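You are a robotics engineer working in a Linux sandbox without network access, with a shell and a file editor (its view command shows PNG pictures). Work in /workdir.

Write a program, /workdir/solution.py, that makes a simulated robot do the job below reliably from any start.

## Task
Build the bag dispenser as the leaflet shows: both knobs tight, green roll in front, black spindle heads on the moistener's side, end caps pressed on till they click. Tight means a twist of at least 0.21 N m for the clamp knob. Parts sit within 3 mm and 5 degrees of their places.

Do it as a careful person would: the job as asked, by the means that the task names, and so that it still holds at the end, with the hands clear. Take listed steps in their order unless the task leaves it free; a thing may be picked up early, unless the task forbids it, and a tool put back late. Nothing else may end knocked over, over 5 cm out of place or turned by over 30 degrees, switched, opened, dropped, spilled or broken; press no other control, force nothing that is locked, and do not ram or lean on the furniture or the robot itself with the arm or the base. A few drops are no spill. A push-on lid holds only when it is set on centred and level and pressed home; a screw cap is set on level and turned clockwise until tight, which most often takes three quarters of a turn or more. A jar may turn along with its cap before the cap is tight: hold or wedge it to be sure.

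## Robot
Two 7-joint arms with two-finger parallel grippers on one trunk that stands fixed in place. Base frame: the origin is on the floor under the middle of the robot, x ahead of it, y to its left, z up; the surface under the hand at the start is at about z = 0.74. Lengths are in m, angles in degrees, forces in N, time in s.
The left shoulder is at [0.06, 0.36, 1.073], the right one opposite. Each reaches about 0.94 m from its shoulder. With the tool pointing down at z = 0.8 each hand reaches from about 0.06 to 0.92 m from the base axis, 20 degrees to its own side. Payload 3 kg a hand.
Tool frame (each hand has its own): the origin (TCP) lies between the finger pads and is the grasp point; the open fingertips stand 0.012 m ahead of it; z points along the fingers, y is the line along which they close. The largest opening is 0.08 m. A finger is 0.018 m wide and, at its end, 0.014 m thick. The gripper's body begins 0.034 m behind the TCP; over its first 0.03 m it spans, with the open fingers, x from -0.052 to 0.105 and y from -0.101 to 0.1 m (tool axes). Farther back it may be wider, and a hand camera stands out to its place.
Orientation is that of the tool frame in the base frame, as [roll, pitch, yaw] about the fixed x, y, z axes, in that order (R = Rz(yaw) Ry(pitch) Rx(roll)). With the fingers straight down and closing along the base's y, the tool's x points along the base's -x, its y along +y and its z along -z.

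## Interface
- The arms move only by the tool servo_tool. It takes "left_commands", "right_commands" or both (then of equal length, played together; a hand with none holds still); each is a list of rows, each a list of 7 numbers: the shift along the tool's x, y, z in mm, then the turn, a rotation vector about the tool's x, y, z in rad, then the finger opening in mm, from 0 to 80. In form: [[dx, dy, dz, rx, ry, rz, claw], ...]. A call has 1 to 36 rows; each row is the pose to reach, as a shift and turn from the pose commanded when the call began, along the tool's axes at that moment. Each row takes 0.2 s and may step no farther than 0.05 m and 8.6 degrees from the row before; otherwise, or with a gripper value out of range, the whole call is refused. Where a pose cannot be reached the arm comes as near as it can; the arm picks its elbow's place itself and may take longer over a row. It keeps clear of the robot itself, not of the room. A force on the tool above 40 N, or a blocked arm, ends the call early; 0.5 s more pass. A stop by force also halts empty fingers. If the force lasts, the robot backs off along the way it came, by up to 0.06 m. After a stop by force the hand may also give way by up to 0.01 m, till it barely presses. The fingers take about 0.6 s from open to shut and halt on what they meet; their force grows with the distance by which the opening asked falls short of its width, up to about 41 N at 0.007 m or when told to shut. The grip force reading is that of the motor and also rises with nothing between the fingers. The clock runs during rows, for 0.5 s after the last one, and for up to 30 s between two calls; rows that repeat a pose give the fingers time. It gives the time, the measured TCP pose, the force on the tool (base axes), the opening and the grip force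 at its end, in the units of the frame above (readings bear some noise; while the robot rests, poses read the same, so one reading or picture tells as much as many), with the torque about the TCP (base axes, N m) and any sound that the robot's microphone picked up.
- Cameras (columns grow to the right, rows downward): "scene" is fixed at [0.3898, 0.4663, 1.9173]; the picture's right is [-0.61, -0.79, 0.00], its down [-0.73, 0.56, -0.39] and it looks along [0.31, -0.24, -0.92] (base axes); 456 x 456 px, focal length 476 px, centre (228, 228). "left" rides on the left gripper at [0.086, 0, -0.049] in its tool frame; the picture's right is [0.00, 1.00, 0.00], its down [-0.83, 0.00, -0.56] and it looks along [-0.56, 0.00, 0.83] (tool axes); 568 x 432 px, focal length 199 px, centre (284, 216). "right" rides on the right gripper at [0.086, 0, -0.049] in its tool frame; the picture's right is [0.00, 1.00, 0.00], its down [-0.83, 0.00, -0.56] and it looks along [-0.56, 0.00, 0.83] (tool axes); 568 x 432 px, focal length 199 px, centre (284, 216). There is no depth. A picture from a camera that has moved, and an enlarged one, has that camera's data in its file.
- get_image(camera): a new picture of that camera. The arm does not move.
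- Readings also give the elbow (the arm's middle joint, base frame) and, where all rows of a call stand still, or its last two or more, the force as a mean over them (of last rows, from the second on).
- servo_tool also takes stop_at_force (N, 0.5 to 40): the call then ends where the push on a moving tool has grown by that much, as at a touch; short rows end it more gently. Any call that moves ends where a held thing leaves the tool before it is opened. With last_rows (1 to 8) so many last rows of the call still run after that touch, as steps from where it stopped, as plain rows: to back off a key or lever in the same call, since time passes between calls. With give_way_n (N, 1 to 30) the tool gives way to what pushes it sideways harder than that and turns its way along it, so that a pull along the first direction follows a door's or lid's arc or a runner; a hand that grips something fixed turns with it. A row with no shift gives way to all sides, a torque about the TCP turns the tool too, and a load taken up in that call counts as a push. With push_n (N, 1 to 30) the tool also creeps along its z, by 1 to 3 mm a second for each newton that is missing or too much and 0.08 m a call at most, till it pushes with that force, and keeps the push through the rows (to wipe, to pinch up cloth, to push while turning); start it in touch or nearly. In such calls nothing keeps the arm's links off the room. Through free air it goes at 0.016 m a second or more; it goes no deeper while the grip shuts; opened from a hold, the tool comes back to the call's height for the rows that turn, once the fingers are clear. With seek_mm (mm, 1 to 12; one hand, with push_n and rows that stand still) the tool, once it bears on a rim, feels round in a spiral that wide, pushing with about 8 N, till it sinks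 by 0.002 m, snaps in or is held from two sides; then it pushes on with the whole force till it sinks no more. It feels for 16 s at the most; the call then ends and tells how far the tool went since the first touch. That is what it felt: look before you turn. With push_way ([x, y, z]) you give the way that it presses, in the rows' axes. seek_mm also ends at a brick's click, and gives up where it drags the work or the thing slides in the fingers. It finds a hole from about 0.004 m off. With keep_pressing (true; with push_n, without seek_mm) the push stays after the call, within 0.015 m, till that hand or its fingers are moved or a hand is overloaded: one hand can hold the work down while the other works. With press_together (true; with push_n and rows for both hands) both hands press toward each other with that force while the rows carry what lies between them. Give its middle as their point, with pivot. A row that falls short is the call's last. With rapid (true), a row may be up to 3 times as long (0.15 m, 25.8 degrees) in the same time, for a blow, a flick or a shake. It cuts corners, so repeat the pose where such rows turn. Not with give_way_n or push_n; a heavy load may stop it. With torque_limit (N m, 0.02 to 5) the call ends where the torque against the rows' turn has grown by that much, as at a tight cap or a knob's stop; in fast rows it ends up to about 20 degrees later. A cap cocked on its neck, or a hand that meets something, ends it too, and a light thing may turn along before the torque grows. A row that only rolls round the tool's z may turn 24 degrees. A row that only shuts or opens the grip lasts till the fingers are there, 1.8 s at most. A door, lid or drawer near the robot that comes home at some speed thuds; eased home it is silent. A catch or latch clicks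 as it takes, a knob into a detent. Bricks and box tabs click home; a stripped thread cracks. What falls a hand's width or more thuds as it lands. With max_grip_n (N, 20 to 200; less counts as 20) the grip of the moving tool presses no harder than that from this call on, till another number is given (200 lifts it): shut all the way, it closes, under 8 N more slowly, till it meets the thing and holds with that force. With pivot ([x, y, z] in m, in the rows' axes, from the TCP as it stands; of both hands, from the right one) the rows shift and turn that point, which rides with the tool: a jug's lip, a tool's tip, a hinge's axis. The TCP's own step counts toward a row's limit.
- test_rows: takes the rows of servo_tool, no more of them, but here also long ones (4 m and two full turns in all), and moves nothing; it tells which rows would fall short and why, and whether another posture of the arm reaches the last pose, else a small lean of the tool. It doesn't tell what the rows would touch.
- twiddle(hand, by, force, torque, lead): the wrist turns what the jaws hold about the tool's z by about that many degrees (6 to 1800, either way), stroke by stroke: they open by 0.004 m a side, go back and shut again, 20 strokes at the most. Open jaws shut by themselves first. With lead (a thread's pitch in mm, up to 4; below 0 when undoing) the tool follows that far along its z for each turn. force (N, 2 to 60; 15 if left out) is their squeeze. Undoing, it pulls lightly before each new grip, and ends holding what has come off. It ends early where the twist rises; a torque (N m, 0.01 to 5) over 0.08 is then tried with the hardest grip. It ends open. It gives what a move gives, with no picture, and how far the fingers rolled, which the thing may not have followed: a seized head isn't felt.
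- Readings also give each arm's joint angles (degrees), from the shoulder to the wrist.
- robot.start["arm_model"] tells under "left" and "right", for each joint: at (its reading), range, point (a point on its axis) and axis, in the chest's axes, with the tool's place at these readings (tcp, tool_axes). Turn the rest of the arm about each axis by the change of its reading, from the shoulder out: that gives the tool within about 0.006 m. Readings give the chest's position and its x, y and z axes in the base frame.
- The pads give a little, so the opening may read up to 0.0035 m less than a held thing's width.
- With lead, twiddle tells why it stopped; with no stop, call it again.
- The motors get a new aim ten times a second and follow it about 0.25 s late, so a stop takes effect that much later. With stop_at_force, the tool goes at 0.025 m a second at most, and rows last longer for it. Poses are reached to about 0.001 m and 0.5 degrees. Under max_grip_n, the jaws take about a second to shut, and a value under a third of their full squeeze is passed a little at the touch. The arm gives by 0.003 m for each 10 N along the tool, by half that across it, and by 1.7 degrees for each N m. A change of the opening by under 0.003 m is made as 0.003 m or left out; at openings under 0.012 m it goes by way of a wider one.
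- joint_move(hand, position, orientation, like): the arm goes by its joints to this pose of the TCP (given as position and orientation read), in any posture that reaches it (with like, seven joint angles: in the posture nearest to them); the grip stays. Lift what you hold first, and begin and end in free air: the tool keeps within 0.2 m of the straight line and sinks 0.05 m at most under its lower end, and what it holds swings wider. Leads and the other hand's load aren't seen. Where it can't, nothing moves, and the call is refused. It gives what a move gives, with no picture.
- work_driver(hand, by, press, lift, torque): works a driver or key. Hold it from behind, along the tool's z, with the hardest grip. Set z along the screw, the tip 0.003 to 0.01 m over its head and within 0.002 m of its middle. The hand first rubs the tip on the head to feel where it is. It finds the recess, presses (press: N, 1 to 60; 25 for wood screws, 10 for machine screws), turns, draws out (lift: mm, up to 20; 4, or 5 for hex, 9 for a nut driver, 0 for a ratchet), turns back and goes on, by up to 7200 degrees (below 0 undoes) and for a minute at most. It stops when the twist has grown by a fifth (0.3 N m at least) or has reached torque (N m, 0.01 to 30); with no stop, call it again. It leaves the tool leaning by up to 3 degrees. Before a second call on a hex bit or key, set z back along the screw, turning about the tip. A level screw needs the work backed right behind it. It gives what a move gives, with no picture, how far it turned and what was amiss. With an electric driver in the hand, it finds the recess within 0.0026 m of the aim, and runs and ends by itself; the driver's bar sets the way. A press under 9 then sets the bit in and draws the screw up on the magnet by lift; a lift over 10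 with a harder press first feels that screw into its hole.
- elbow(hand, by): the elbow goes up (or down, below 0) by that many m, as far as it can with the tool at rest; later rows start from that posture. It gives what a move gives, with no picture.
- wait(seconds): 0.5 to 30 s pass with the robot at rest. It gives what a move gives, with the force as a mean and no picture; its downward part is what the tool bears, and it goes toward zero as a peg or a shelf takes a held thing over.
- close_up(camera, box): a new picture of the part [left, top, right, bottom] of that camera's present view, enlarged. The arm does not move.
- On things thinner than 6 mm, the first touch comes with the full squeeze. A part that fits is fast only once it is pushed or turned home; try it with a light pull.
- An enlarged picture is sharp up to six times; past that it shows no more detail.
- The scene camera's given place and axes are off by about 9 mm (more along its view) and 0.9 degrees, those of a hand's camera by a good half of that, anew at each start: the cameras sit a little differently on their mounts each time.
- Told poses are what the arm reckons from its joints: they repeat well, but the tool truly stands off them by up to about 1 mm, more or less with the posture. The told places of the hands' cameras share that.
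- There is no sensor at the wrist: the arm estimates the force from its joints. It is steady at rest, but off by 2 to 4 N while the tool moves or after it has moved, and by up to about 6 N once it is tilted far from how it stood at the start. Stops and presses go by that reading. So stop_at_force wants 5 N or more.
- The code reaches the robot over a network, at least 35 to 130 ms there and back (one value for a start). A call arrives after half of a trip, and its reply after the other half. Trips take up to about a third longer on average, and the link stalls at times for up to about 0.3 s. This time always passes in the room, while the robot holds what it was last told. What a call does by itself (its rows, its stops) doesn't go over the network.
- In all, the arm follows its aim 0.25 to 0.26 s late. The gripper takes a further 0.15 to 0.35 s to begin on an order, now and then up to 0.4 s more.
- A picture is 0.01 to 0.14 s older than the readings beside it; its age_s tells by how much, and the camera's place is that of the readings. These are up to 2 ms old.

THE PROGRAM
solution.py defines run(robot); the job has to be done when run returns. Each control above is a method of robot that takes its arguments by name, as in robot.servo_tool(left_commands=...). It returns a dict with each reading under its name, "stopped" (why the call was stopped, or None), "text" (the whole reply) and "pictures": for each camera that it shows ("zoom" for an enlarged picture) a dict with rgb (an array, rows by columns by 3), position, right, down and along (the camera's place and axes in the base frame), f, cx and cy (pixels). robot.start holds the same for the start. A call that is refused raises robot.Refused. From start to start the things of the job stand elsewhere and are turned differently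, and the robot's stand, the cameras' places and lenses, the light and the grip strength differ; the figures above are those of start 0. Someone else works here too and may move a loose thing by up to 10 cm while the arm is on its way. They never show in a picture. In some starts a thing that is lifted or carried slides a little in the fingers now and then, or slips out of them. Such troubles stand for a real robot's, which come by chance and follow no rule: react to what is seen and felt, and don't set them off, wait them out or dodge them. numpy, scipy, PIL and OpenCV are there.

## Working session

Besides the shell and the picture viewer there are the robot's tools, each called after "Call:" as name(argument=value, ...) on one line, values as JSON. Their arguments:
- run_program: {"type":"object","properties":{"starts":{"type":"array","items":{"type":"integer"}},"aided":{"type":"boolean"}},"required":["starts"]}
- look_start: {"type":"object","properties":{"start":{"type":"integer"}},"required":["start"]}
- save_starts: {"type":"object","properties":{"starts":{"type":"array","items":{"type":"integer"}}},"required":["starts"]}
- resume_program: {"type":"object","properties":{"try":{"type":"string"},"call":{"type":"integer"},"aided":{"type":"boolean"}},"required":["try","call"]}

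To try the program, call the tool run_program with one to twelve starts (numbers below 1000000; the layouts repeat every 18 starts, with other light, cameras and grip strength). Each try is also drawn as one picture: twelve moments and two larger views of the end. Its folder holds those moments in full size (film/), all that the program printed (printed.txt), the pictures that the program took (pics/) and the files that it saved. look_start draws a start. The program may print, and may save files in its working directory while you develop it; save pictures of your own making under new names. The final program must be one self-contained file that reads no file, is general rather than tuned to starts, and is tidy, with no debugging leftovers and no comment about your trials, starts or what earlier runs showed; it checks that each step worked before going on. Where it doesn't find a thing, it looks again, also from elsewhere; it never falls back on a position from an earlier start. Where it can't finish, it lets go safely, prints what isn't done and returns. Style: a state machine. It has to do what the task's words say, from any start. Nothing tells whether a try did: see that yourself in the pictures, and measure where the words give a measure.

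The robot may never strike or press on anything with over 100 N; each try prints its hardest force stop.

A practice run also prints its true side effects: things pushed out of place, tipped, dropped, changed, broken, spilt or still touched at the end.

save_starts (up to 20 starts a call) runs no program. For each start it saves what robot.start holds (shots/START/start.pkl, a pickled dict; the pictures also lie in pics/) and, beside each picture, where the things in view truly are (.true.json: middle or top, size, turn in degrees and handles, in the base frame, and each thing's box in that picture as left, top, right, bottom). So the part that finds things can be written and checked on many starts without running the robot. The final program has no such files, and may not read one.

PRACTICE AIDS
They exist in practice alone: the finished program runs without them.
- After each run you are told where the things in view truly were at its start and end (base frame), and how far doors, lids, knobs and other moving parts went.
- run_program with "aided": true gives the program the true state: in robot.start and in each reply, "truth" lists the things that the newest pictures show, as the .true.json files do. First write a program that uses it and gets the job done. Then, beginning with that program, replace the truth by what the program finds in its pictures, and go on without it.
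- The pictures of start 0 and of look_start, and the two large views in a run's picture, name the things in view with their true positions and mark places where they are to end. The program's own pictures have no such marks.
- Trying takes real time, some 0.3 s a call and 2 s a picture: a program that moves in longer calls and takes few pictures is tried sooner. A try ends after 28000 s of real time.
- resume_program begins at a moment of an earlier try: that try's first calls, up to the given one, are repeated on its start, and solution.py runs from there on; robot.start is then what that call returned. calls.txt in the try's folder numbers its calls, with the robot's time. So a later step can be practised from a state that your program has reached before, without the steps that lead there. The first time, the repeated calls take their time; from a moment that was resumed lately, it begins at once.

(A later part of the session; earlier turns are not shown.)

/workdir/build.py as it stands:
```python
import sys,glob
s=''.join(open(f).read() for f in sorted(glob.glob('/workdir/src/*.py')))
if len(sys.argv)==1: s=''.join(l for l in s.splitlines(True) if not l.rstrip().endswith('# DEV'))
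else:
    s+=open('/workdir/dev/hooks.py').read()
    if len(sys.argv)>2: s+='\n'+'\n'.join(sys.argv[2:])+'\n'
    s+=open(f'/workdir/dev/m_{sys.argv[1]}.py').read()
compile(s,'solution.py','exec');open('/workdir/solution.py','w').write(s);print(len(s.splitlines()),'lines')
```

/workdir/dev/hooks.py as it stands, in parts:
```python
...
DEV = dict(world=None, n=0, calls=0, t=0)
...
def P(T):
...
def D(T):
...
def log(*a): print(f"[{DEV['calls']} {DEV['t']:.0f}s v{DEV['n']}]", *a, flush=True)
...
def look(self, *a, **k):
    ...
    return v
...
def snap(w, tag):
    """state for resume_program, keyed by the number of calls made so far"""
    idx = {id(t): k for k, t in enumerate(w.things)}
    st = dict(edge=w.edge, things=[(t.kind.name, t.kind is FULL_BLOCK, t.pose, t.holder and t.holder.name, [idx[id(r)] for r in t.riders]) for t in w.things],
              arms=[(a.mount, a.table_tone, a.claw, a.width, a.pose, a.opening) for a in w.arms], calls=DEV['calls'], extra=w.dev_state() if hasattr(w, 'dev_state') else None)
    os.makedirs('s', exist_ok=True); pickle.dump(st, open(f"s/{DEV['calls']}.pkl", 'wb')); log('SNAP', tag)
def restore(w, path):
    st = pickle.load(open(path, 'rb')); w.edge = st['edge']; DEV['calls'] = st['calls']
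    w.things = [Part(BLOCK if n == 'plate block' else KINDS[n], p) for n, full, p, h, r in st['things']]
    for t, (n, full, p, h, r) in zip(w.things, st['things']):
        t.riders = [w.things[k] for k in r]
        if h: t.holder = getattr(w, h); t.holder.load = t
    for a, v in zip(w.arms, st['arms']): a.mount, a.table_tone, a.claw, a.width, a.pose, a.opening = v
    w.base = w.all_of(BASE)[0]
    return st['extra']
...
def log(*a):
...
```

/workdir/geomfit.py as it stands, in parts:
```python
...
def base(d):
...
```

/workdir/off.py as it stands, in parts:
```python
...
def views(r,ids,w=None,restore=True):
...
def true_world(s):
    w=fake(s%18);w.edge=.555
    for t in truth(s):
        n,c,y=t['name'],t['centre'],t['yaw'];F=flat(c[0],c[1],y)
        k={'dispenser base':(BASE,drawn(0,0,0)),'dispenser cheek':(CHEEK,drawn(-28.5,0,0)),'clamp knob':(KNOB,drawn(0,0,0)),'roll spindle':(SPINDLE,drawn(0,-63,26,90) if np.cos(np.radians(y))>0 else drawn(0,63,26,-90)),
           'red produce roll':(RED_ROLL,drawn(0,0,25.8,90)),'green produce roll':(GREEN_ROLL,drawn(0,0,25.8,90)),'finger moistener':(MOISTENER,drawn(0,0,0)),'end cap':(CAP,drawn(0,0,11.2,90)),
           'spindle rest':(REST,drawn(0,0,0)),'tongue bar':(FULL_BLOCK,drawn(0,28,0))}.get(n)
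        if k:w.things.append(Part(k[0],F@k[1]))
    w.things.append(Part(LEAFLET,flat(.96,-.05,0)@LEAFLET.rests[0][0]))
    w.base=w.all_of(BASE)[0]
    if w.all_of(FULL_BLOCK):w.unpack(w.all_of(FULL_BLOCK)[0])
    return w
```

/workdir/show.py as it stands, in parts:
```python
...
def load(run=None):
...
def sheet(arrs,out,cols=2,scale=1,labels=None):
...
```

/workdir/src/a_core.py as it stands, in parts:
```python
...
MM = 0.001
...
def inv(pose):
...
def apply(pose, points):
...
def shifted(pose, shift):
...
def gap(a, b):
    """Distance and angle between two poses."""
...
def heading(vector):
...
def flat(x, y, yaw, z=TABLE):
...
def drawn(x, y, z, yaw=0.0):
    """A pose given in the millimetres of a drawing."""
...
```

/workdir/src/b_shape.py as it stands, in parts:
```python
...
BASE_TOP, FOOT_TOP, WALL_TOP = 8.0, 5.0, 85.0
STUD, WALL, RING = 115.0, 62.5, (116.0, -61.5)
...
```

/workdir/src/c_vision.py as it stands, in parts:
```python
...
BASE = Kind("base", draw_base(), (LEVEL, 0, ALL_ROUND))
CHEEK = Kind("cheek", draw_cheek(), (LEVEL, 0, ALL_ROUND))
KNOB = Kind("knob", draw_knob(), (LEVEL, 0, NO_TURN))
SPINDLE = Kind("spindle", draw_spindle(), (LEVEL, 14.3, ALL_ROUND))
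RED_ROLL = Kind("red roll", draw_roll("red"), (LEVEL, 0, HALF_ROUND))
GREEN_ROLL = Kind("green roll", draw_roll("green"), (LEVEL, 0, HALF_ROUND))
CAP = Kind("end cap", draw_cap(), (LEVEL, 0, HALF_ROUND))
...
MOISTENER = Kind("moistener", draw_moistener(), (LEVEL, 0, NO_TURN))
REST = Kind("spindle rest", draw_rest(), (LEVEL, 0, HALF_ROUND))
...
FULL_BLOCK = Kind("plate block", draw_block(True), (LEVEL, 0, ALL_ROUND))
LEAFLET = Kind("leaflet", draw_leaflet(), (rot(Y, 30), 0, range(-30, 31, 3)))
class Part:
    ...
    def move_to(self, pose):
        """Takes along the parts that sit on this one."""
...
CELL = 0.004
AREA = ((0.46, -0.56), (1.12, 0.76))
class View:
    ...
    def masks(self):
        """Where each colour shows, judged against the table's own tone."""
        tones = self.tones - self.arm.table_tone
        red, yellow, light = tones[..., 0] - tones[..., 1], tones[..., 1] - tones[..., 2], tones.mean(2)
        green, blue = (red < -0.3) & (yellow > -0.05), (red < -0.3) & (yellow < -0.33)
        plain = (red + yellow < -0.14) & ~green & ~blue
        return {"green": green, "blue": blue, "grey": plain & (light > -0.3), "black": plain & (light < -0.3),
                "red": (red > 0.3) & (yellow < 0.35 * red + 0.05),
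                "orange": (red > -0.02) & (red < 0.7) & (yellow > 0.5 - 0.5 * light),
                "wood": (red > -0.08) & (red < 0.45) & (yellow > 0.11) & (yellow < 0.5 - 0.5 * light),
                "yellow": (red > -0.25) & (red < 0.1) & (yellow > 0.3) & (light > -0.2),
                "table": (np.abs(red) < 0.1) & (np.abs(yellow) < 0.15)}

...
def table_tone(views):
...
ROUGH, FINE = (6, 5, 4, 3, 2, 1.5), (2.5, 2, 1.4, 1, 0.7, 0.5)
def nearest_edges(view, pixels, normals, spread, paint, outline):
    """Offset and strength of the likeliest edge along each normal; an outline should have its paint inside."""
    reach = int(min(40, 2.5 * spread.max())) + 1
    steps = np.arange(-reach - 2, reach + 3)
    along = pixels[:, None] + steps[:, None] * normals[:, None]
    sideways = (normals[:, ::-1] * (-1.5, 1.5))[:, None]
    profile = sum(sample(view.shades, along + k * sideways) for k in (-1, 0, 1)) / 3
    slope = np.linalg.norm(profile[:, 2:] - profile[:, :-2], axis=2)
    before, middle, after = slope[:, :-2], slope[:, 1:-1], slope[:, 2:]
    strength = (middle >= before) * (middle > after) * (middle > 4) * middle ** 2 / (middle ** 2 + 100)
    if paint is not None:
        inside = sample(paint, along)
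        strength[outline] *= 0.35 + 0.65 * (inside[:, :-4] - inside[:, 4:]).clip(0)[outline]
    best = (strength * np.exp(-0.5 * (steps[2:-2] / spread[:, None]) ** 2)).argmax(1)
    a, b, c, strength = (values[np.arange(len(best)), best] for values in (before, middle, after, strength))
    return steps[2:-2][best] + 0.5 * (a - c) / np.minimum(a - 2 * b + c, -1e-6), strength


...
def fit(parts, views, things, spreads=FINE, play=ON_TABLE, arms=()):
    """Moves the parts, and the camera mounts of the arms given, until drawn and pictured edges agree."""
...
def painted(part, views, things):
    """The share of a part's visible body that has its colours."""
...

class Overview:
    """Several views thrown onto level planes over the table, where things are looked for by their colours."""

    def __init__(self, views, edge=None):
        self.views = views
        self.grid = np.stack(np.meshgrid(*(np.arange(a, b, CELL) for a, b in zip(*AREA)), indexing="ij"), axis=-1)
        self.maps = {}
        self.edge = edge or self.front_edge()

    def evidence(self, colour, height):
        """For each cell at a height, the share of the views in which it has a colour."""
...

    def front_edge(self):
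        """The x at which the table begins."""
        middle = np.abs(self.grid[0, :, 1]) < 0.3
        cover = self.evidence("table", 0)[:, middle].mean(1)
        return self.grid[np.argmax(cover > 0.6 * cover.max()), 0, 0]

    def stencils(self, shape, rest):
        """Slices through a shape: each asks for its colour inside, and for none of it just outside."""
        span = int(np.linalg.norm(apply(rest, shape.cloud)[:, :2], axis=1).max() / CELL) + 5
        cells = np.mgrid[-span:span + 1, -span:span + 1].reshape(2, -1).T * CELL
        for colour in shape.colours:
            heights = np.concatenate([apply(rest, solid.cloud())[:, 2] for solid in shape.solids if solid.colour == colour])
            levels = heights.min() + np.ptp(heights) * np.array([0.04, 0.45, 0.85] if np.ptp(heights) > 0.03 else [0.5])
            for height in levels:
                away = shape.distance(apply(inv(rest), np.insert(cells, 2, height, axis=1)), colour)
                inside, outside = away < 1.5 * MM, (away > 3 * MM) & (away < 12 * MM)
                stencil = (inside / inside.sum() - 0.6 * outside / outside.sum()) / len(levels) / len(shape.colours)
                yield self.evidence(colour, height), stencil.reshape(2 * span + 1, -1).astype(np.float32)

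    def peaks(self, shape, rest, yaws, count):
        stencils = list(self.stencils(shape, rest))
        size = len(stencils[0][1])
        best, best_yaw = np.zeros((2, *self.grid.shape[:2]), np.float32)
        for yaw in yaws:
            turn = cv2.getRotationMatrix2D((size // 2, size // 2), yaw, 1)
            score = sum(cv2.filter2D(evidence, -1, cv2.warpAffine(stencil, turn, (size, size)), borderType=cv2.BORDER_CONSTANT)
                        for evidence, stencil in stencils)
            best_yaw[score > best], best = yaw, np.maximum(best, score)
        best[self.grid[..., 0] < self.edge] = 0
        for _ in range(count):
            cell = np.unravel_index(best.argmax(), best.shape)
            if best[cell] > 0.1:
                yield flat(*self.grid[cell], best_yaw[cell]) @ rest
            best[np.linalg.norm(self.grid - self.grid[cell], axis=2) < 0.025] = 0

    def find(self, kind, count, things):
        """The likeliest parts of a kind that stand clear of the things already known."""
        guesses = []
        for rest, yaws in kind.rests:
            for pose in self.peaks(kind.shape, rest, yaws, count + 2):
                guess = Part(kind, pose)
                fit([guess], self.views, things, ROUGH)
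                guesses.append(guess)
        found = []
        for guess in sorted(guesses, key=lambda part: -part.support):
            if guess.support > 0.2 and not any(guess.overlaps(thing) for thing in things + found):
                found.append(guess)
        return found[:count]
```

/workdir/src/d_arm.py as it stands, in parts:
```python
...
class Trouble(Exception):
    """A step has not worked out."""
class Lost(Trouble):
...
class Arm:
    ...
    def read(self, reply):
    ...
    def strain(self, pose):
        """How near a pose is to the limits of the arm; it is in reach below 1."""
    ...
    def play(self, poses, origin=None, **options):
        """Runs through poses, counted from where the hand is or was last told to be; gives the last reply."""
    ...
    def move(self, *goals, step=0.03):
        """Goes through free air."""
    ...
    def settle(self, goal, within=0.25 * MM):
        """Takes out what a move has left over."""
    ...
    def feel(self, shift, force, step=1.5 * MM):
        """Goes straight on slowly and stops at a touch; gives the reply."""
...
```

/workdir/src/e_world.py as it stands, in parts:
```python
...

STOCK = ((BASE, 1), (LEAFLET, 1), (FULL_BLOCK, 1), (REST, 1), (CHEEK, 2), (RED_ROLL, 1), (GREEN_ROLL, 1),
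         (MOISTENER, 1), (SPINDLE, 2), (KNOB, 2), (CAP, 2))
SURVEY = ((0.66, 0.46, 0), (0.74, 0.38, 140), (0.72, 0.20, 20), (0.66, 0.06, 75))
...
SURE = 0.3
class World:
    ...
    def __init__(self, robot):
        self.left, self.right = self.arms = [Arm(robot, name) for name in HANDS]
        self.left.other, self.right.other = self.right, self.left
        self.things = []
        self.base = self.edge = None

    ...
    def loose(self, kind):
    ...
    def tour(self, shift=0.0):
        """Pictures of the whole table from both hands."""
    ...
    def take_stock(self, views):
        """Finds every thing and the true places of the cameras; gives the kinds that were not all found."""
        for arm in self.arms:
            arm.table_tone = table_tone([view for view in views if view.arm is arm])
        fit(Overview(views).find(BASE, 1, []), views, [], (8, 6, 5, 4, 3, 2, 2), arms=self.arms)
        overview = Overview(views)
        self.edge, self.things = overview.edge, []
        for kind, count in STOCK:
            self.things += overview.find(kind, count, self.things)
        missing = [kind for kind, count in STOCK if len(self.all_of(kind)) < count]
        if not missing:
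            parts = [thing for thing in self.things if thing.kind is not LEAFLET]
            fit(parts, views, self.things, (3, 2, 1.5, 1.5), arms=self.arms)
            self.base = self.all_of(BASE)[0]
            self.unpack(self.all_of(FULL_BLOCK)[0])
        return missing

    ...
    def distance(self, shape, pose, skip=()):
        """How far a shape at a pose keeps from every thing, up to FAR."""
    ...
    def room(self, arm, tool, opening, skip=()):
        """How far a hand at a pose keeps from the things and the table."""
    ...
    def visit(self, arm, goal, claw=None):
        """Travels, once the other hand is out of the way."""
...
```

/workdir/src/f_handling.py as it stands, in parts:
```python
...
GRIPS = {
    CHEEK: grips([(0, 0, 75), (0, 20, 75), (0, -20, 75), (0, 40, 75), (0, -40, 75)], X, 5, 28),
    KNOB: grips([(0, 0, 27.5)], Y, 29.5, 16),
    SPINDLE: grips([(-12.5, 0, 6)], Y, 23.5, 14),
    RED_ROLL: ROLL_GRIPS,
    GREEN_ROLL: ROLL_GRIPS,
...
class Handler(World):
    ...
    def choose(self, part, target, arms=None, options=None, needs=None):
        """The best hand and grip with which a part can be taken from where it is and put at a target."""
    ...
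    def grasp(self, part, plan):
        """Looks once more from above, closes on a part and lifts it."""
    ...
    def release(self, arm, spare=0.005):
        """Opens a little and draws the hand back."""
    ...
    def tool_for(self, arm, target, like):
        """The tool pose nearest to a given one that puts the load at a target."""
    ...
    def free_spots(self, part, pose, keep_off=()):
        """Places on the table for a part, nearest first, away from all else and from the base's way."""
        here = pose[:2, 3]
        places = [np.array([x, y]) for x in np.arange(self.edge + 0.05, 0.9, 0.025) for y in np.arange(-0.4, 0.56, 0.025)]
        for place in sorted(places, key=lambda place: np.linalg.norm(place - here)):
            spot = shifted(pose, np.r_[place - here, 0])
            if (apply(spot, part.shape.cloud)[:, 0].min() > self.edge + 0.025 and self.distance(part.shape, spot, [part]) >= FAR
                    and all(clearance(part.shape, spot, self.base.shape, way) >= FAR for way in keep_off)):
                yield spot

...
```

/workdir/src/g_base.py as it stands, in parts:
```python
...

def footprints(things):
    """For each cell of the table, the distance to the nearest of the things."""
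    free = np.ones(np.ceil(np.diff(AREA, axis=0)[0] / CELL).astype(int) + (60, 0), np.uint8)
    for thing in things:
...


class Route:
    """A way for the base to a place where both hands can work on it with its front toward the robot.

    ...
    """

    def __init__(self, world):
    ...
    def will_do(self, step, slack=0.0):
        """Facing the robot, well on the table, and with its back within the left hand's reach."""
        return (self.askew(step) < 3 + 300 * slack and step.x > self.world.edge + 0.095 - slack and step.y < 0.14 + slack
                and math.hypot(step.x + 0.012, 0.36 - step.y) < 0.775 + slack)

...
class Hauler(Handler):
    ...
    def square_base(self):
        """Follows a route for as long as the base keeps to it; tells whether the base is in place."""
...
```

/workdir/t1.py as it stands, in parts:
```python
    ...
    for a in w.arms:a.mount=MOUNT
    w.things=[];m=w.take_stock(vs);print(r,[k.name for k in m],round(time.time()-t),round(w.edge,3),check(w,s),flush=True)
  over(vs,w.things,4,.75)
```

View /workdir/tmp/a.png

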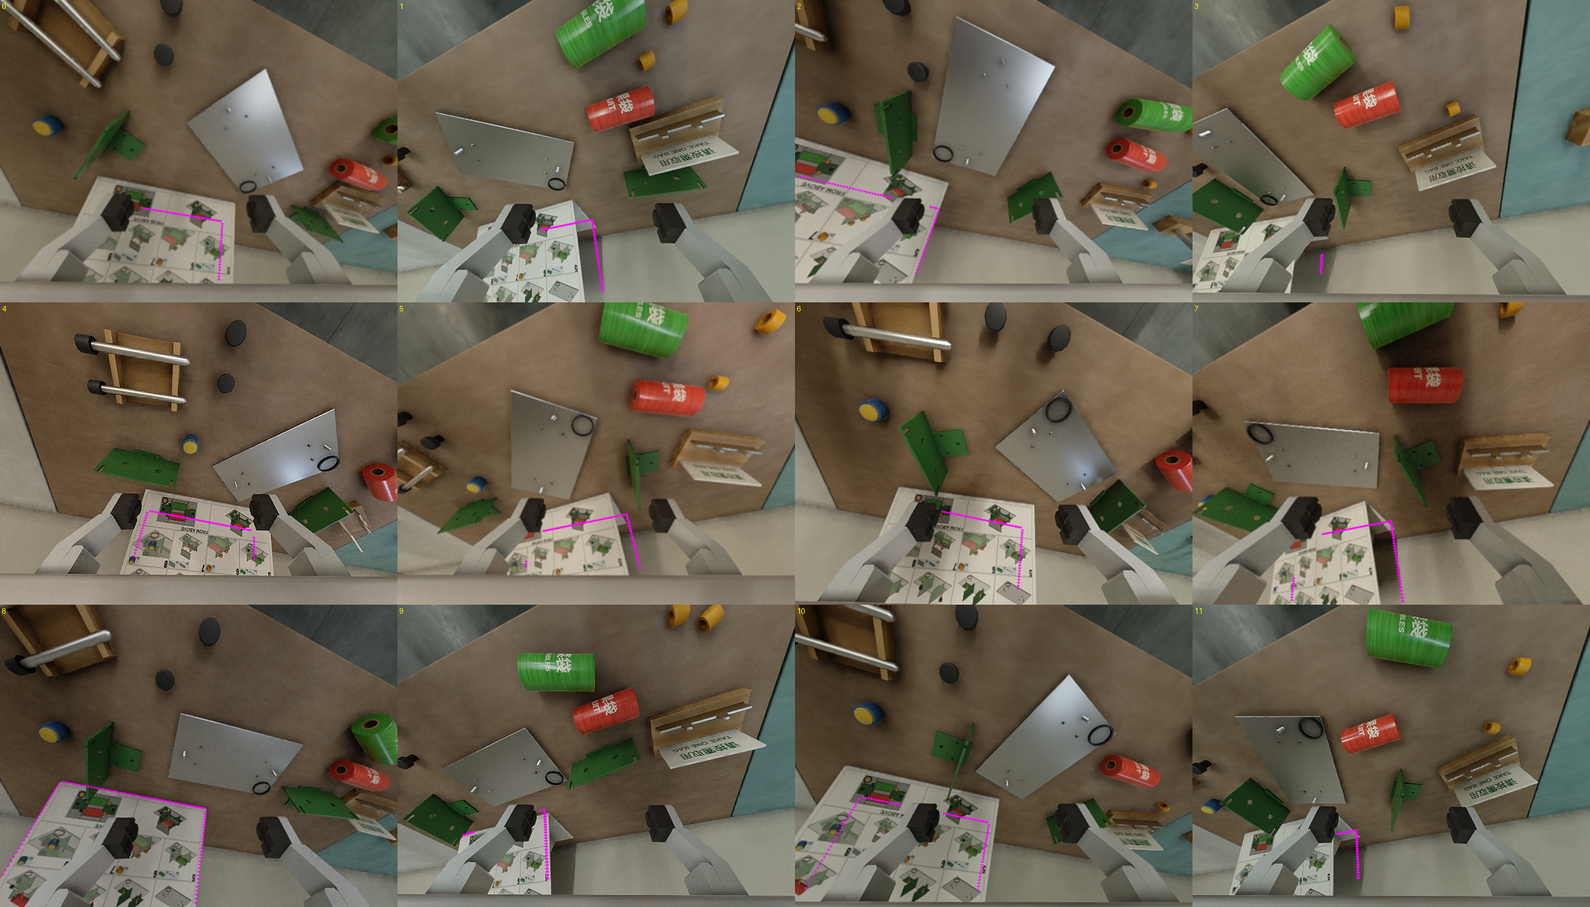

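```bash
cd /workdir && python3 - <<'E'
p='src/c_vision.py';s=open(p).read()
s=s.replace("borderType=cv2.BORDER_CONSTANT","borderType=cv2.BORDER_REPLICATE")
s=s.replace("""            levels = heights.min() + np.ptp(heights) * np.array([0.04, 0.45, 0.85] if np.ptp(heights) > 0.03 else [0.5])
            for height in levels:
                away = shape.distance(apply(inv(rest), np.insert(cells, 2, height, axis=1)), colour)
                inside, outside = away < 1.5 * MM, (away > 3 * MM) & (away < 12 * MM)
""","""            levels = heights.min() + np.ptp(heights) * np.array([0.04, 0.45, 0.85] if np.ptp(heights) > 0.025 else [0.5])
            beside = np.inf
            for height in levels:
                away = shape.distance(apply(inv(rest), np.insert(cells, 2, height, axis=1)), colour)
                beside = np.minimum(beside, away)
                inside, outside = away < 1.5 * MM, (beside > 3 * MM) & (beside < 12 * MM)
""")
s=s.replace("plain = (red + yellow < -0.14) & ~green & ~blue","plain = (red + yellow < -0.14 - 0.4 * (light + 0.45).clip(-0.4, 0)) & ~green & ~blue")
s=s.replace("(middle > 4) * middle ** 2 / (middle ** 2 + 100)","(middle > 3.5) * middle ** 2 / (middle ** 2 + 60)")
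s=s.replace("guess.support > 0.2 and","guess.support > 0.15 and")
open(p,'w').write(s)
p='src/e_world.py';s=open(p).read()
s=s.replace("""(FULL_BLOCK, 1), (REST, 1), (CHEEK, 2), (RED_ROLL, 1), (GREEN_ROLL, 1),
         (MOISTENER, 1), (SPINDLE, 2), (KNOB, 2), (CAP, 2))""","""(CHEEK, 2), (RED_ROLL, 1), (GREEN_ROLL, 1), (FULL_BLOCK, 1),
         (MOISTENER, 1), (SPINDLE, 2), (REST, 1), (KNOB, 2), (CAP, 2))""")
open(p,'w').write(s)
E
export OMP_NUM_THREADS=1; python3 t1.py 18.20 18.21 18.22 18.23 18.24 18.26 17.1 & python3 t1.py 18.27 18.29 18.30 18.31 18.32 18.34 10; wait
```

```text
18.20 [] 16 0.552 aflet 0.17/0.0
18.27 [] 17 0.552 aflet 0.18/0.0
18.29 ['leaflet'] 13 0.552 block 0.37/0.0
18.21 ['leaflet'] 15 0.552 indle 0.39/3.1, indle 0.35/3.5,  rest 0.28/4.8, d cap 0.36/1.9, d cap 0.31/1.7
18.30 [] 17 0.548 aflet 0.19/0.0,  rest 0.37/0.6
18.22 [] 17 0.552 aflet 0.16/0.0
18.23 [] 17 0.552 aflet 0.33/0.0
18.31 [] 18 0.552 
18.24 [] 16 0.552 aflet 0.20/0.0, tener 0.37/1.3, indle 0.36/1.5,  rest 0.27/9.5
18.32 [] 17 0.552 aflet 0.16/0.0
18.34 ['spindle rest'] 12 0.552 aflet 0.20/0.0, d cap 0.37/4.2
18.26 [] 16 0.552 aflet 0.16/0.0, d cap 0.53/2.7, d cap 0.43/3.0
17.1 [] 17 0.552 aflet 0.19/0.0Traceback (most recent call last):
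  File "/workdir/t1.py", line 13, in <module>
    w,vs=views(r,range(8));s=int(rundir(r).split('start')[1]);t=time.time()
         ~~~~~^^^^^^^^^^^^
  File "/workdir/off.py", line 16, in views
    d=pickle.load(open(f'{rundir(r)}/v/{i:03d}.pkl','rb'));a=getattr(w,d['name']);a.pose=d['tool'];a.opening=d['opening']
                  ~~~~^^^^^^^^^^^^^^^^^^^^^^^^^^^^^^^^^^^
FileNotFoundError: [Errno 2] No such file or directory: '/workdir/runs/010_start10/v/000.pkl'
```

```bash
cd /workdir && cat > t5.py <<'E'
from off import *
ims=[];lab=[]
for r in sys.argv[1:]:
    w,vs=views(r,range(8))
    for a in w.arms:a.table_tone=table_tone([v for v in vs if v.arm is a])
    fit(Overview(vs).find(BASE, 1, []), vs, [], (8, 6, 5, 4, 3, 2, 2), arms=w.arms)
    ov=Overview(vs)
    im=np.dstack([ov.evidence('grey',0),ov.evidence('wood',0.008),ov.evidence('table',0)]);ims.append(cv2.resize((im[::-1,::-1]*255).astype(np.uint8),None,fx=2,fy=2));lab.append(r)
    for kind in (LEAFLET,REST):
        for pose in ov.peaks(kind.shape,*kind.rests[0],3):
            p=Part(kind,pose);fit([p],vs,[],ROUGH);print('   ',kind.name,pose[:2,3].round(3),round(heading(pose[:3,1])-90),'->',p.pose[:2,3].round(3),round(heading(p.pose[:3,1])-90),round(p.support,2),round(painted(p,vs,[]),2))
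sheet(ims,'/workdir/tmp/a.png',2,1,lab)
E
python3 t5.py 18.21 18.24 18.29 18.34
```

```text
    leaflet [0.56 0.74] -9 -> [0.56 0.74] -8 0.14 0.99
    leaflet [0.55 0.72] -9 -> [0.55 0.72] -9 0.14 1.0
    leaflet [0.55 0.68] -18 -> [0.55 0.69] -18 0.09 1.0
    spindle rest [0.83 0.4 ] -270 -> [0.83 0.41] 90 0.2 0.61
    spindle rest [ 0.68 -0.32] -210 -> [ 0.68 -0.32] -210 0.24 0.66
    spindle rest [0.82 0.43] -260 -> [0.82 0.43] -259 0.14 0.57
    leaflet [0.58 0.02] -30 -> [0.58 0.03] -30 0.23 0.85
    leaflet [0.59 0.05] -30 -> [0.59 0.05] -31 0.2 0.86
    leaflet [0.58 0.72] -18 -> [0.59 0.73] -18 0.14 1.0
    spindle rest [ 0.66 -0.38] 80 -> [ 0.66 -0.38] 79 0.3 0.65
    spindle rest [0.9  0.76] -270 -> [0.9  0.76] 88 0.16 0.63
    spindle rest [0.84 0.37] 70 -> [0.84 0.37] 69 0.14 0.51
    leaflet [0.56 0.74] -9 -> [0.56 0.74] -9 0.14 0.99
    leaflet [0.55 0.72] -12 -> [0.55 0.71] -11 0.12 1.0
    leaflet [0.55 0.69] -15 -> [0.55 0.69] -14 0.11 0.99
    spindle rest [ 0.7  -0.36] -270 -> [ 0.69 -0.35] -269 0.34 0.72
    spindle rest [0.85 0.44] 70 -> [0.85 0.43] 70 0.13 0.5
    spindle rest [ 0.72 -0.36] -270 -> [ 0.72 -0.36] -268 0.12 0.54
    leaflet [0.55 0.75] -9 -> [0.55 0.75] -8 0.2 0.99
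    leaflet [ 0.55 -0.54] 15 -> [ 0.55 -0.55] 15 0.11 0.98
    leaflet [0.55 0.72] -15 -> [0.55 0.72] -15 0.12 1.0
    spindle rest [0.89 0.46] -230 -> [0.9  0.46] -233 0.21 0.74
    spindle rest [0.86 0.51] -250 -> [0.86 0.51] -251 0.16 0.69
    spindle rest [0.87 0.49] -240 -> [0.87 0.49] -239 0.16 0.71
```

View /workdir/tmp/a.png

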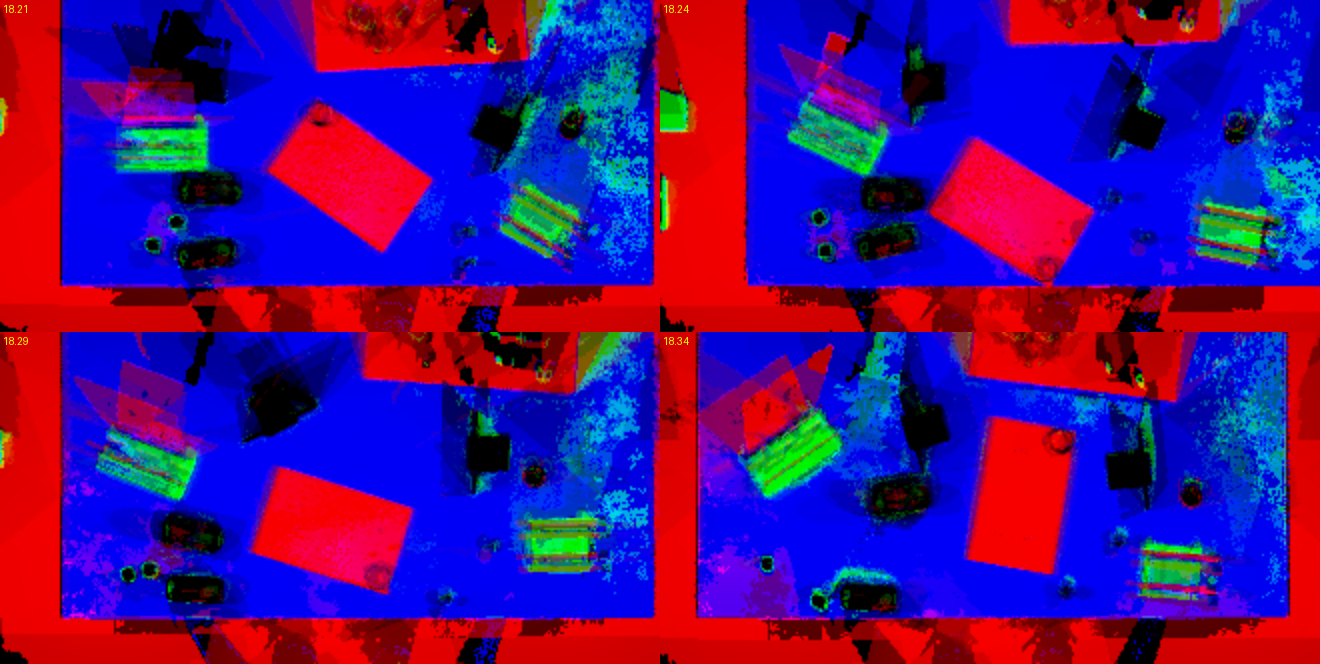

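```bash
cd /workdir && python3 - <<'E'
p='src/c_vision.py';s=open(p).read()
s=s.replace('''    def __init__(self, views, edge=None):
        self.views = views
        self.grid = np.stack(np.meshgrid(*(np.arange(a, b, CELL) for a, b in zip(*AREA)), indexing="ij"), axis=-1)
        self.maps = {}
        self.edge = edge or self.front_edge()
''','''    def __init__(self, views, top=None):
        self.views = views
        self.grid = np.stack(np.meshgrid(*(np.arange(a, b, CELL) for a, b in zip(*AREA)), indexing="ij"), axis=-1)
        self.maps = {}
        self.top = top or self.table_top()
''')
s=s.replace('''    def front_edge(self):
        """The x at which the table begins."""
        middle = np.abs(self.grid[0, :, 1]) < 0.3
        cover = self.evidence("table", 0)[:, middle].mean(1)
        return self.grid[np.argmax(cover > 0.6 * cover.max()), 0, 0]
''','''    def table_top(self):
        xs, ys = self.grid[:, 0, 0], self.grid[0, :, 1]
        cover = self.evidence("table", 0)[:, np.abs(ys) < 0.3].mean(1)
        front = xs[np.argmax(cover > 0.6 * cover.max())]
        sides = ys[self.evidence("table", 0)[xs > front].mean(0) > 0.3]
        return TableTop(front, sides.min(), sides.max())
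''')
s=s.replace('''    def peaks(self, shape, rest, yaws, count):
        stencils = list(self.stencils(shape, rest))''','''    def peaks(self, shape, rest, yaws, count, allowed):
        stencils = list(self.stencils(shape, rest))''')
s=s.replace("        best[self.grid[..., 0] < self.edge] = 0\n","        best[~allowed] = 0\n")
s=s.replace('''        guesses = []
        for rest, yaws in kind.rests:
            for pose in self.peaks(kind.shape, rest, yaws, count + 2):''','''        x, y = self.grid.transpose(2, 0, 1)
        inset = 0.2 if kind is LEAFLET else 0.0
        allowed = (x > self.top.front + 1.5 * inset) & (y > self.top.right + inset) & (y < self.top.left - inset)
        allowed &= footprints([thing for thing in things if thing.kind not in (BASE, REST)])[:len(x)] > 0
        guesses = []
        for rest, yaws in kind.rests:
            for pose in self.peaks(kind.shape, rest, yaws, count + 2, allowed):''')
g=open('src/g_base.py').read()
fp=g[g.index('def footprints'):g.index('class Route')]
g=g.replace(fp,'').replace('self.world.edge','self.world.top.front');open('src/g_base.py','w').write(g)
s=s.replace('class Overview:','TableTop = collections.namedtuple("TableTop", "front right left")\n\n\n'+fp+'class Overview:')
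open(p,'w').write(s)
E
sed -i 's/self.edge, self.things = overview.edge, \[\]/self.top, self.things = overview.top, []/; s/self.base = self.edge = None/self.base = self.top = None/' src/e_world.py
sed -i 's/self\.edge/self.top.front/g' src/f_handling.py
sed -i "s/edge=w.edge/top=tuple(w.top)/; s/w.edge = st\['edge'\]/w.top = TableTop(*st.get('top', (0.552,-.5,.65)))/; s/w.edge/w.top/" dev/hooks.py
sed -i 's/w.edge=.555/w.top=TableTop(.552,-.5,.65)/' off.py; sed -i 's/round(w.edge,3)/np.round(w.top,2)/' t1.py
export OMP_NUM_THREADS=1; python3 t1.py 18.20 18.21 18.22 18.23 18.24 18.26 17.1 & python3 t1.py 18.27 18.29 18.30 18.31 18.32 18.34 17.15; wait
```

```text
18.20 [] 17 [ 0.55 -0.45  0.73] 
18.27 [] 17 [ 0.55 -0.45  0.73] 
18.21 [] 16 [ 0.55 -0.55  0.63] indle 0.40/3.4,  rest 0.26/3.3, d cap 0.38/0.7
18.29 [] 17 [ 0.55 -0.55  0.63] 
18.22 [] 16 [ 0.55 -0.5   0.68] 
18.30 [] 17 [ 0.55 -0.5   0.68]  rest 0.37/0.6
18.23 [] 18 [ 0.55 -0.56  0.53] 
18.31 [] 15 [ 0.55 -0.45  0.73] 
18.32 [] 15 [ 0.55 -0.54  0.63] 
18.24 [] 18 [ 0.55 -0.56  0.58] tener 0.36/1.5
18.34 [] 17 [ 0.55 -0.5   0.68] d cap 0.38/4.3
18.26 [] 17 [ 0.55 -0.54  0.63] 
17.15 [] 17 [ 0.55 -0.56  0.58] d cap 0.34/1.7, d cap 0.31/1.4
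17.1 [] 19 [ 0.55 -0.5   0.68] 
```

```bash
cd /workdir
cat > src/h_build.py <<'E'


# ---------------------------------------------------------------- putting the parts together

AS_SEEN = np.array([0.002, 0.002, 0.001, 0.004, 0.004, 0.015])


class Assembler(Hauler):
    def sight(self, arm, spot, radius=0.05):
        """Measures the load and the base against each other, in a whole picture and a close one of a spot on the base."""
        self.base.move_to(flat(*self.base.pose[:2, 3], heading(self.base.pose[:3, 0])))
        views = [arm.look(), arm.look(apply(self.base.pose, spot), radius)]
        parts = [self.base] + [arm.load] * bool(arm.load)
        before = [part.pose for part in parts]
        fit(parts, views, self.things, ROUGH[2:] + FINE[2:], AS_SEEN)
        log('   sight', *[f'{p.kind.name} {p.support:.2f} {D(inv(b) @ p.pose)}' for p, b in zip(parts, before)])  # DEV
        for part in parts:
            if part.support < SURE:
                raise Lost(part)

    def line_up(self, arm, place, like, offset, spot):
        """Brings the load to an offset from its place on the base; gives the tool pose at the place itself."""
        for _ in range(3):
            self.sight(arm, spot)
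            tool = self.tool_for(arm, self.base.pose @ place, like)
            goal = shifted(tool, self.base.pose[:3, :3] @ offset)
            distance = gap(arm.pose, goal)[0]
            arm.move(goal, step=0.008)
            arm.settle(goal)
            if distance < 1.5 * MM:
                break
        return tool

    def seat(self, arm, place, like, entry, spot, slack=1.2 * MM):
        """Lowers the load into its place on the base, where it begins to engage at a height of entry."""
        self.visit(arm, shifted(self.tool_for(arm, self.base.pose @ place, like), (entry + 0.018) * Z))
        for _ in range(3):
            tool = self.line_up(arm, place, like, (entry + 3 * MM) * Z, spot)
            arm.feel(tool[:3, 3] - arm.pose[:3, 3] - 3 * MM * Z, 8)
            log('   short', (arm.pose[:3, 3] - tool[:3, 3]) / MM)  # DEV
            if arm.pose[2, 3] - tool[2, 3] > slack:
                arm.play([arm.pose] * 4, push_n=10, seek_mm=3)
                log('   short', (arm.pose[:3, 3] - tool[:3, 3]) / MM)  # DEV
            if arm.pose[2, 3] - tool[2, 3] < slack:
                return
            arm.move(shifted(tool, (entry + 0.006) * Z), step=0.005)
        raise Trouble(f"the {arm.load.kind.name} does not go into its place")

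    def mount(self, part, place):
        part.pose = self.base.pose @ place
        self.base.riders.append(part)

    def fetch(self, kind, place, **wishes):
        """Takes up a loose part of a kind so that it can go to a place on the base."""
        target = self.base.pose @ place
        for part in sorted(self.loose(kind), key=lambda part: gap(part.pose, target)[0]):
            plan = self.choose(part, target, **wishes)
            if plan:
                log('fetch', kind.name, plan.arm.name, P(plan.pick), P(plan.place))  # DEV
                self.grasp(part, plan)
                return part, plan
        raise Trouble(f"no hand can bring a {kind.name} to its place")

    def fit_cheek(self, side):
        place = drawn(side * WALL, 0, BASE_TOP, 90 - 90 * side)
        cheek, plan = self.fetch(CHEEK, place)
        self.seat(plan.arm, place, plan.place, 0.02, np.array([side * 100, 0, 20]) * MM)
        self.release(plan.arm)
        self.mount(cheek, place)
E
cat > dev/m_x.py <<'E'
def run(robot):
    w = Assembler(robot); views = w.tour(); print('missing', w.take_stock(views)); snap(w, 'stock')
    for k in range(20):
        if w.square_base(): break
    log('base', P(w.base.pose)); snap(w, 'base')
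    for side in (1,-1):
        w.fit_cheek(side); snap(w, 'cheek')
E
python3 build.py x
```

```text
1474 lines
```

Call:
run_program(starts=[25])

```text
start 25: the program ran to its end; ended at 151 s after 84 calls; force stops 0; side effects: none; picture: runs/019_start25/film.png
truly, at the start (base frame, m): dispenser base middle [0.731, 0.119, 0.754], turned -99.0 degrees; dispenser cheek middle [0.877, -0.107, 0.782], turned 89.0 degrees; dispenser cheek middle [0.967, 0.295, 0.782], turned -22.0 degrees; green produce roll middle [0.636, 0.418, 0.765], turned 166.0 degrees; roll spindle middle [0.653, -0.325, 0.766], turned -169.0 degrees; red produce roll middle [0.717, 0.428, 0.765], turned 179.0 degrees; roll spindle middle [0.712, -0.316, 0.766], turned -169.0 degrees; tongue bar middle [0.837, 0.518, 0.771], turned -118.0 degrees; notice plate middle [0.886, 0.491, 0.785], turned -118.0 degrees; finger moistener middle [0.819, -0.279, 0.756], turned 111.0 degrees; clamp knob middle [0.636, -0.134, 0.755], turned -101.0 degrees; clamp knob middle [0.723, -0.137, 0.755], turned -73.0 degrees; end cap middle [0.722, 0.574, 0.751], turned 158.0 degrees; end cap middle [0.595, 0.508, 0.751], turned 159.0 degrees; spindle rest middle [0.681, -0.308, 0.754], turned -82.0 degrees; plate block middle [0.862, 0.504, 0.75], turned -118.0 degrees
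truly, at the end (base frame, m): dispenser base middle [0.705, 0.122, 0.754], turned -89.0 degrees; dispenser cheek middle [0.703, 0.213, 0.79], turned 91.0 degrees; dispenser cheek middle [0.708, 0.031, 0.79], turned -89.0 degrees; green produce roll middle [0.636, 0.418, 0.765], turned 166.0 degrees; roll spindle middle [0.653, -0.325, 0.766], turned -169.0 degrees; red produce roll middle [0.717, 0.428, 0.765], turned 179.0 degrees; roll spindle middle [0.712, -0.316, 0.766], turned -169.0 degrees; tongue bar middle [0.837, 0.518, 0.771], turned -118.0 degrees; notice plate middle [0.886, 0.491, 0.785], turned -118.0 degrees; finger moistener middle [0.819, -0.279, 0.756], turned 111.0 degrees; clamp knob middle [0.636, -0.134, 0.755], turned -101.0 degrees; clamp knob middle [0.723, -0.137, 0.755], turned -73.0 degrees; end cap middle [0.722, 0.574, 0.751], turned 158.0 degrees; end cap middle [0.595, 0.508, 0.751], turned 159.0 degrees; plate block middle [0.862, 0.504, 0.75], turned -118.0 degrees
missing []
```

```bash
cd /workdir && cut -c1-250 runs/019_start25/log.txt
```

```text
[18 39s v8] SNAP stock
[18 39s v8] route 2 [] [731.4 118.9 740. ] [  0.    0.  -98.8]
[20 60s v9]    measure left base  0.66 [0.11 0.24 0.  ] [ 0.    0.   -0.06]
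[23 66s v9]    haul 2 (0, 1) left 0 0.0 [-0.6  4.7 -5.5] 7.4 [702.3 236.4 766.7] [179.9   0.1  90.9]
[26 70s v10]    measure left base  0.78 [ 0.78 -0.39  0.  ] [0.   0.   0.13]
[26 70s v10] base [705.8 119.7 740. ] [  0.    0.  -88.7]
[26 70s v10] SNAP base
[26 70s v10] fetch cheek left [940.9 305.2 815. ] [149.4 -10.4  73.7] [707.2  57.3 823. ] [180.  -12.    1.3]
[28 74s v11]    measure left cheek  0.85 [ 0.09 -0.47  0.  ] [ 0.    0.   -0.14]
[35 82s v12]    measure left cheek held 0.78 [ 0.13  2.27 -3.41] [1.18 0.12 0.02]
[38 86s v14]    sight base 0.73 [-0.59  0.17  0.35] [ 0.02 -0.01  0.29] cheek 0.83 [ 0.13 -0.17 -0.19] [ 0.01 -0.07  0.02]
[44 90s v16]    sight base 0.79 [-0.62 -0.51  0.42] [ 0.03 -0.03 -0.18] cheek 0.80 [ 0.06 -0.02 -0.02] [ 0.06 -0.03  0.01]
[50 94s v18]    sight base 0.85 [ 0.42 -0.11  0.02] [ 0.07 -0.06  0.06] cheek 0.81 [ 0.01 -0.02  0.01] [-0.04 -0.01 -0.01]
[55 103s v18]     left servo_tool {'stop_at_force': 8} [706.1  58.3 826.4] [179.9 -11.    1.4] F [-4.1  1.6  2.3] M [ 0.01 -0.54  0.  ] w 4.9 40.3 | None {}
[55 103s v18]    short [-0.27 -0.15 -0.32]
[57 106s v18] SNAP cheek
[57 106s v18] fetch cheek right [ 856.9 -135.7  815. ] [-180.    25.   179.4] [683.6 182.6 822.9] [-179.9   25.1 -178.5]
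[61 120s v19]    measure right cheek  0.5 [0.47 0.42 0.  ] [0.  0.  0.1]
[68 129s v20]    measure right cheek held 0.45 [ 0.35 -0.85 -0.01] [ 0.28 -0.07  0.06]
[71 134s v22]    sight base 0.52 [-1.04  0.44  0.29] [-0.03  0.04 -0.19] cheek 0.54 [ 0.05 -0.1   0.06] [0.41 0.07 0.02]
[77 138s v24]    sight base 0.57 [-0.11  0.13  0.08] [ 0.05  0.04 -0.11] cheek 0.54 [-0.01  0.07  0.03] [-0.03  0.01 -0.  ]
[82 147s v24]     right servo_tool {'stop_at_force': 8} [682.8 183.8 822.8] [ 179.8   25.7 -179. ] F [ 0.6 -2.8  4.5] M [0.27 0.34 0.26] w 4.9 39.7 | None {}
[82 147s v24]    short [0.06 0.51 0.02]
[84 150s v24] SNAP cheek
```

```bash
cd /workdir && cat > dev/m_x.py <<'E'
def run(robot):
    w = Assembler(robot); restore(w, '/workdir/runs/019_start25/s/84.pkl')
    side = 1
    place = drawn(side * STUD, 0, BASE_TOP + FOOT_TOP)
    def swings(arm, tool):
        return all(w.room(arm, tool @ drawn(0, 0, 0, a), 0.042, [w.base] + w.loose(KNOB)) > 0.003 and arm.strain(tool @ drawn(0, 0, 0, a)) < 1 for a in (-15, 15))
    knob, plan = w.fetch(KNOB, place, needs=swings, options=[g for g in GRIPS[KNOB] if g.pose[2, 2] < -0.999])
    arm = plan.arm
    w.visit(arm, shifted(w.tool_for(arm, w.base.pose @ place, plan.place), 0.033 * Z))
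    tool = w.line_up(arm, place, plan.place, 0.018 * Z, np.array([side * STUD, 0, 25]) * MM)
    snap(w, 'over')
    arm.feel(-0.018 * Z, 6, 1 * MM)
    log('contact', (arm.pose[:3, 3] - tool[:3, 3]) / MM)
    w.sight(arm, np.array([side * STUD, 0, 25]) * MM)
    log('knob', D(inv(w.base.pose @ place) @ knob.pose)); snap(w, 'on')
E
python3 build.py x
```

```text
1482 lines
```

Call:
resume_program(try="019_start25", call=84)

```text
start 25: the program crashed; ended at 181 s after 19 calls; force stops 0; side effects: disp knob0 is still touched; picture: runs/020_start25/film.png
truly, at the start (base frame, m): dispenser base middle [0.731, 0.119, 0.754], turned -99.0 degrees; dispenser cheek middle [0.877, -0.107, 0.782], turned 89.0 degrees; dispenser cheek middle [0.967, 0.295, 0.782], turned -22.0 degrees; green produce roll middle [0.636, 0.418, 0.765], turned 166.0 degrees; roll spindle middle [0.653, -0.325, 0.766], turned -169.0 degrees; red produce roll middle [0.717, 0.428, 0.765], turned 179.0 degrees; roll spindle middle [0.712, -0.316, 0.766], turned -169.0 degrees; tongue bar middle [0.837, 0.518, 0.771], turned -118.0 degrees; notice plate middle [0.886, 0.491, 0.785], turned -118.0 degrees; finger moistener middle [0.819, -0.279, 0.756], turned 111.0 degrees; clamp knob middle [0.636, -0.134, 0.755], turned -101.0 degrees; clamp knob middle [0.723, -0.137, 0.755], turned -73.0 degrees; end cap middle [0.722, 0.574, 0.751], turned 158.0 degrees; end cap middle [0.595, 0.508, 0.751], turned 159.0 degrees; spindle rest middle [0.681, -0.308, 0.754], turned -82.0 degrees; plate block middle [0.862, 0.504, 0.75], turned -118.0 degrees
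truly, at the end (base frame, m): dispenser base middle [0.705, 0.122, 0.754], turned -89.0 degrees; dispenser cheek middle [0.703, 0.213, 0.79], turned 91.0 degrees; dispenser cheek middle [0.708, 0.031, 0.79], turned -89.0 degrees; green produce roll middle [0.636, 0.418, 0.765], turned 166.0 degrees; roll spindle middle [0.653, -0.325, 0.766], turned -169.0 degrees; red produce roll middle [0.717, 0.428, 0.765], turned 179.0 degrees; roll spindle middle [0.712, -0.316, 0.766], turned -169.0 degrees; tongue bar middle [0.837, 0.518, 0.771], turned -118.0 degrees; notice plate middle [0.886, 0.491, 0.785], turned -118.0 degrees; finger moistener middle [0.819, -0.279, 0.756], turned 111.0 degrees; clamp knob middle [0.708, 0.009, 0.787], turned -100.0 degrees; clamp knob middle [0.723, -0.137, 0.755], turned -73.0 degrees; end cap middle [0.722, 0.574, 0.751], turned 158.0 degrees; end cap middle [0.595, 0.508, 0.751], turned 159.0 degrees; spindle rest middle [0.681, -0.308, 0.754], turned -82.0 degrees; bread bag roll middle [0.674, -0.637, 0.762], turned 0.0 degrees
Traceback (most recent call last):
  File "solution.py", line 1477, in run
    tool = w.line_up(arm, place, plan.place, 0.018 * Z, np.array([side * STUD, 0, 25]) * MM)
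  File "solution.py", line 1353, in line_up
    self.sight(arm, spot)
    ~~~~~~~~~~^^^^^^^^^^^
  File "solution.py", line 1348, in sight
    raise Lost(part)
<run_path>.Lost: the knob is not where it was thought to be
```

```bash
cd /workdir && d=$(ls -d runs/* | tail -1); cut -c1-250 $d/log.txt; n=$(ls $d/v | wc -l); python3 off.py - 2 1.2 $((n-4)) $((n-3)) $((n-2)) $((n-1))
```

```text
[84 0s v0] fetch knob left [ 636.  -133.9  767.5] [180.    0.   90.2] [708.2   6.7 780.5] [180.   -0.   91.2]
[87 165s v1]    measure left knob  0.77 [ 0.3  -0.74  0.  ] [0. 0. 0.]
[94 174s v2]    measure left knob held 0.84 [-0.31  0.06  0.2 ] [ 1.33  0.2  -0.01]
[97 176s v4]    sight base 0.39 [ 0.95 -0.07  0.06] [-0.03  0.06  0.23] knob 0.66 [-0.02 -1.87 -0.7 ] [-2.39 -0.1  -0.01]
[103 181s v6]    sight base 0.39 [-0.24  0.14  0.16] [-0.06  0.07  0.09] knob 0.00 [-0.   -0.    0.08] [ 0.06  0.   -0.  ]
```

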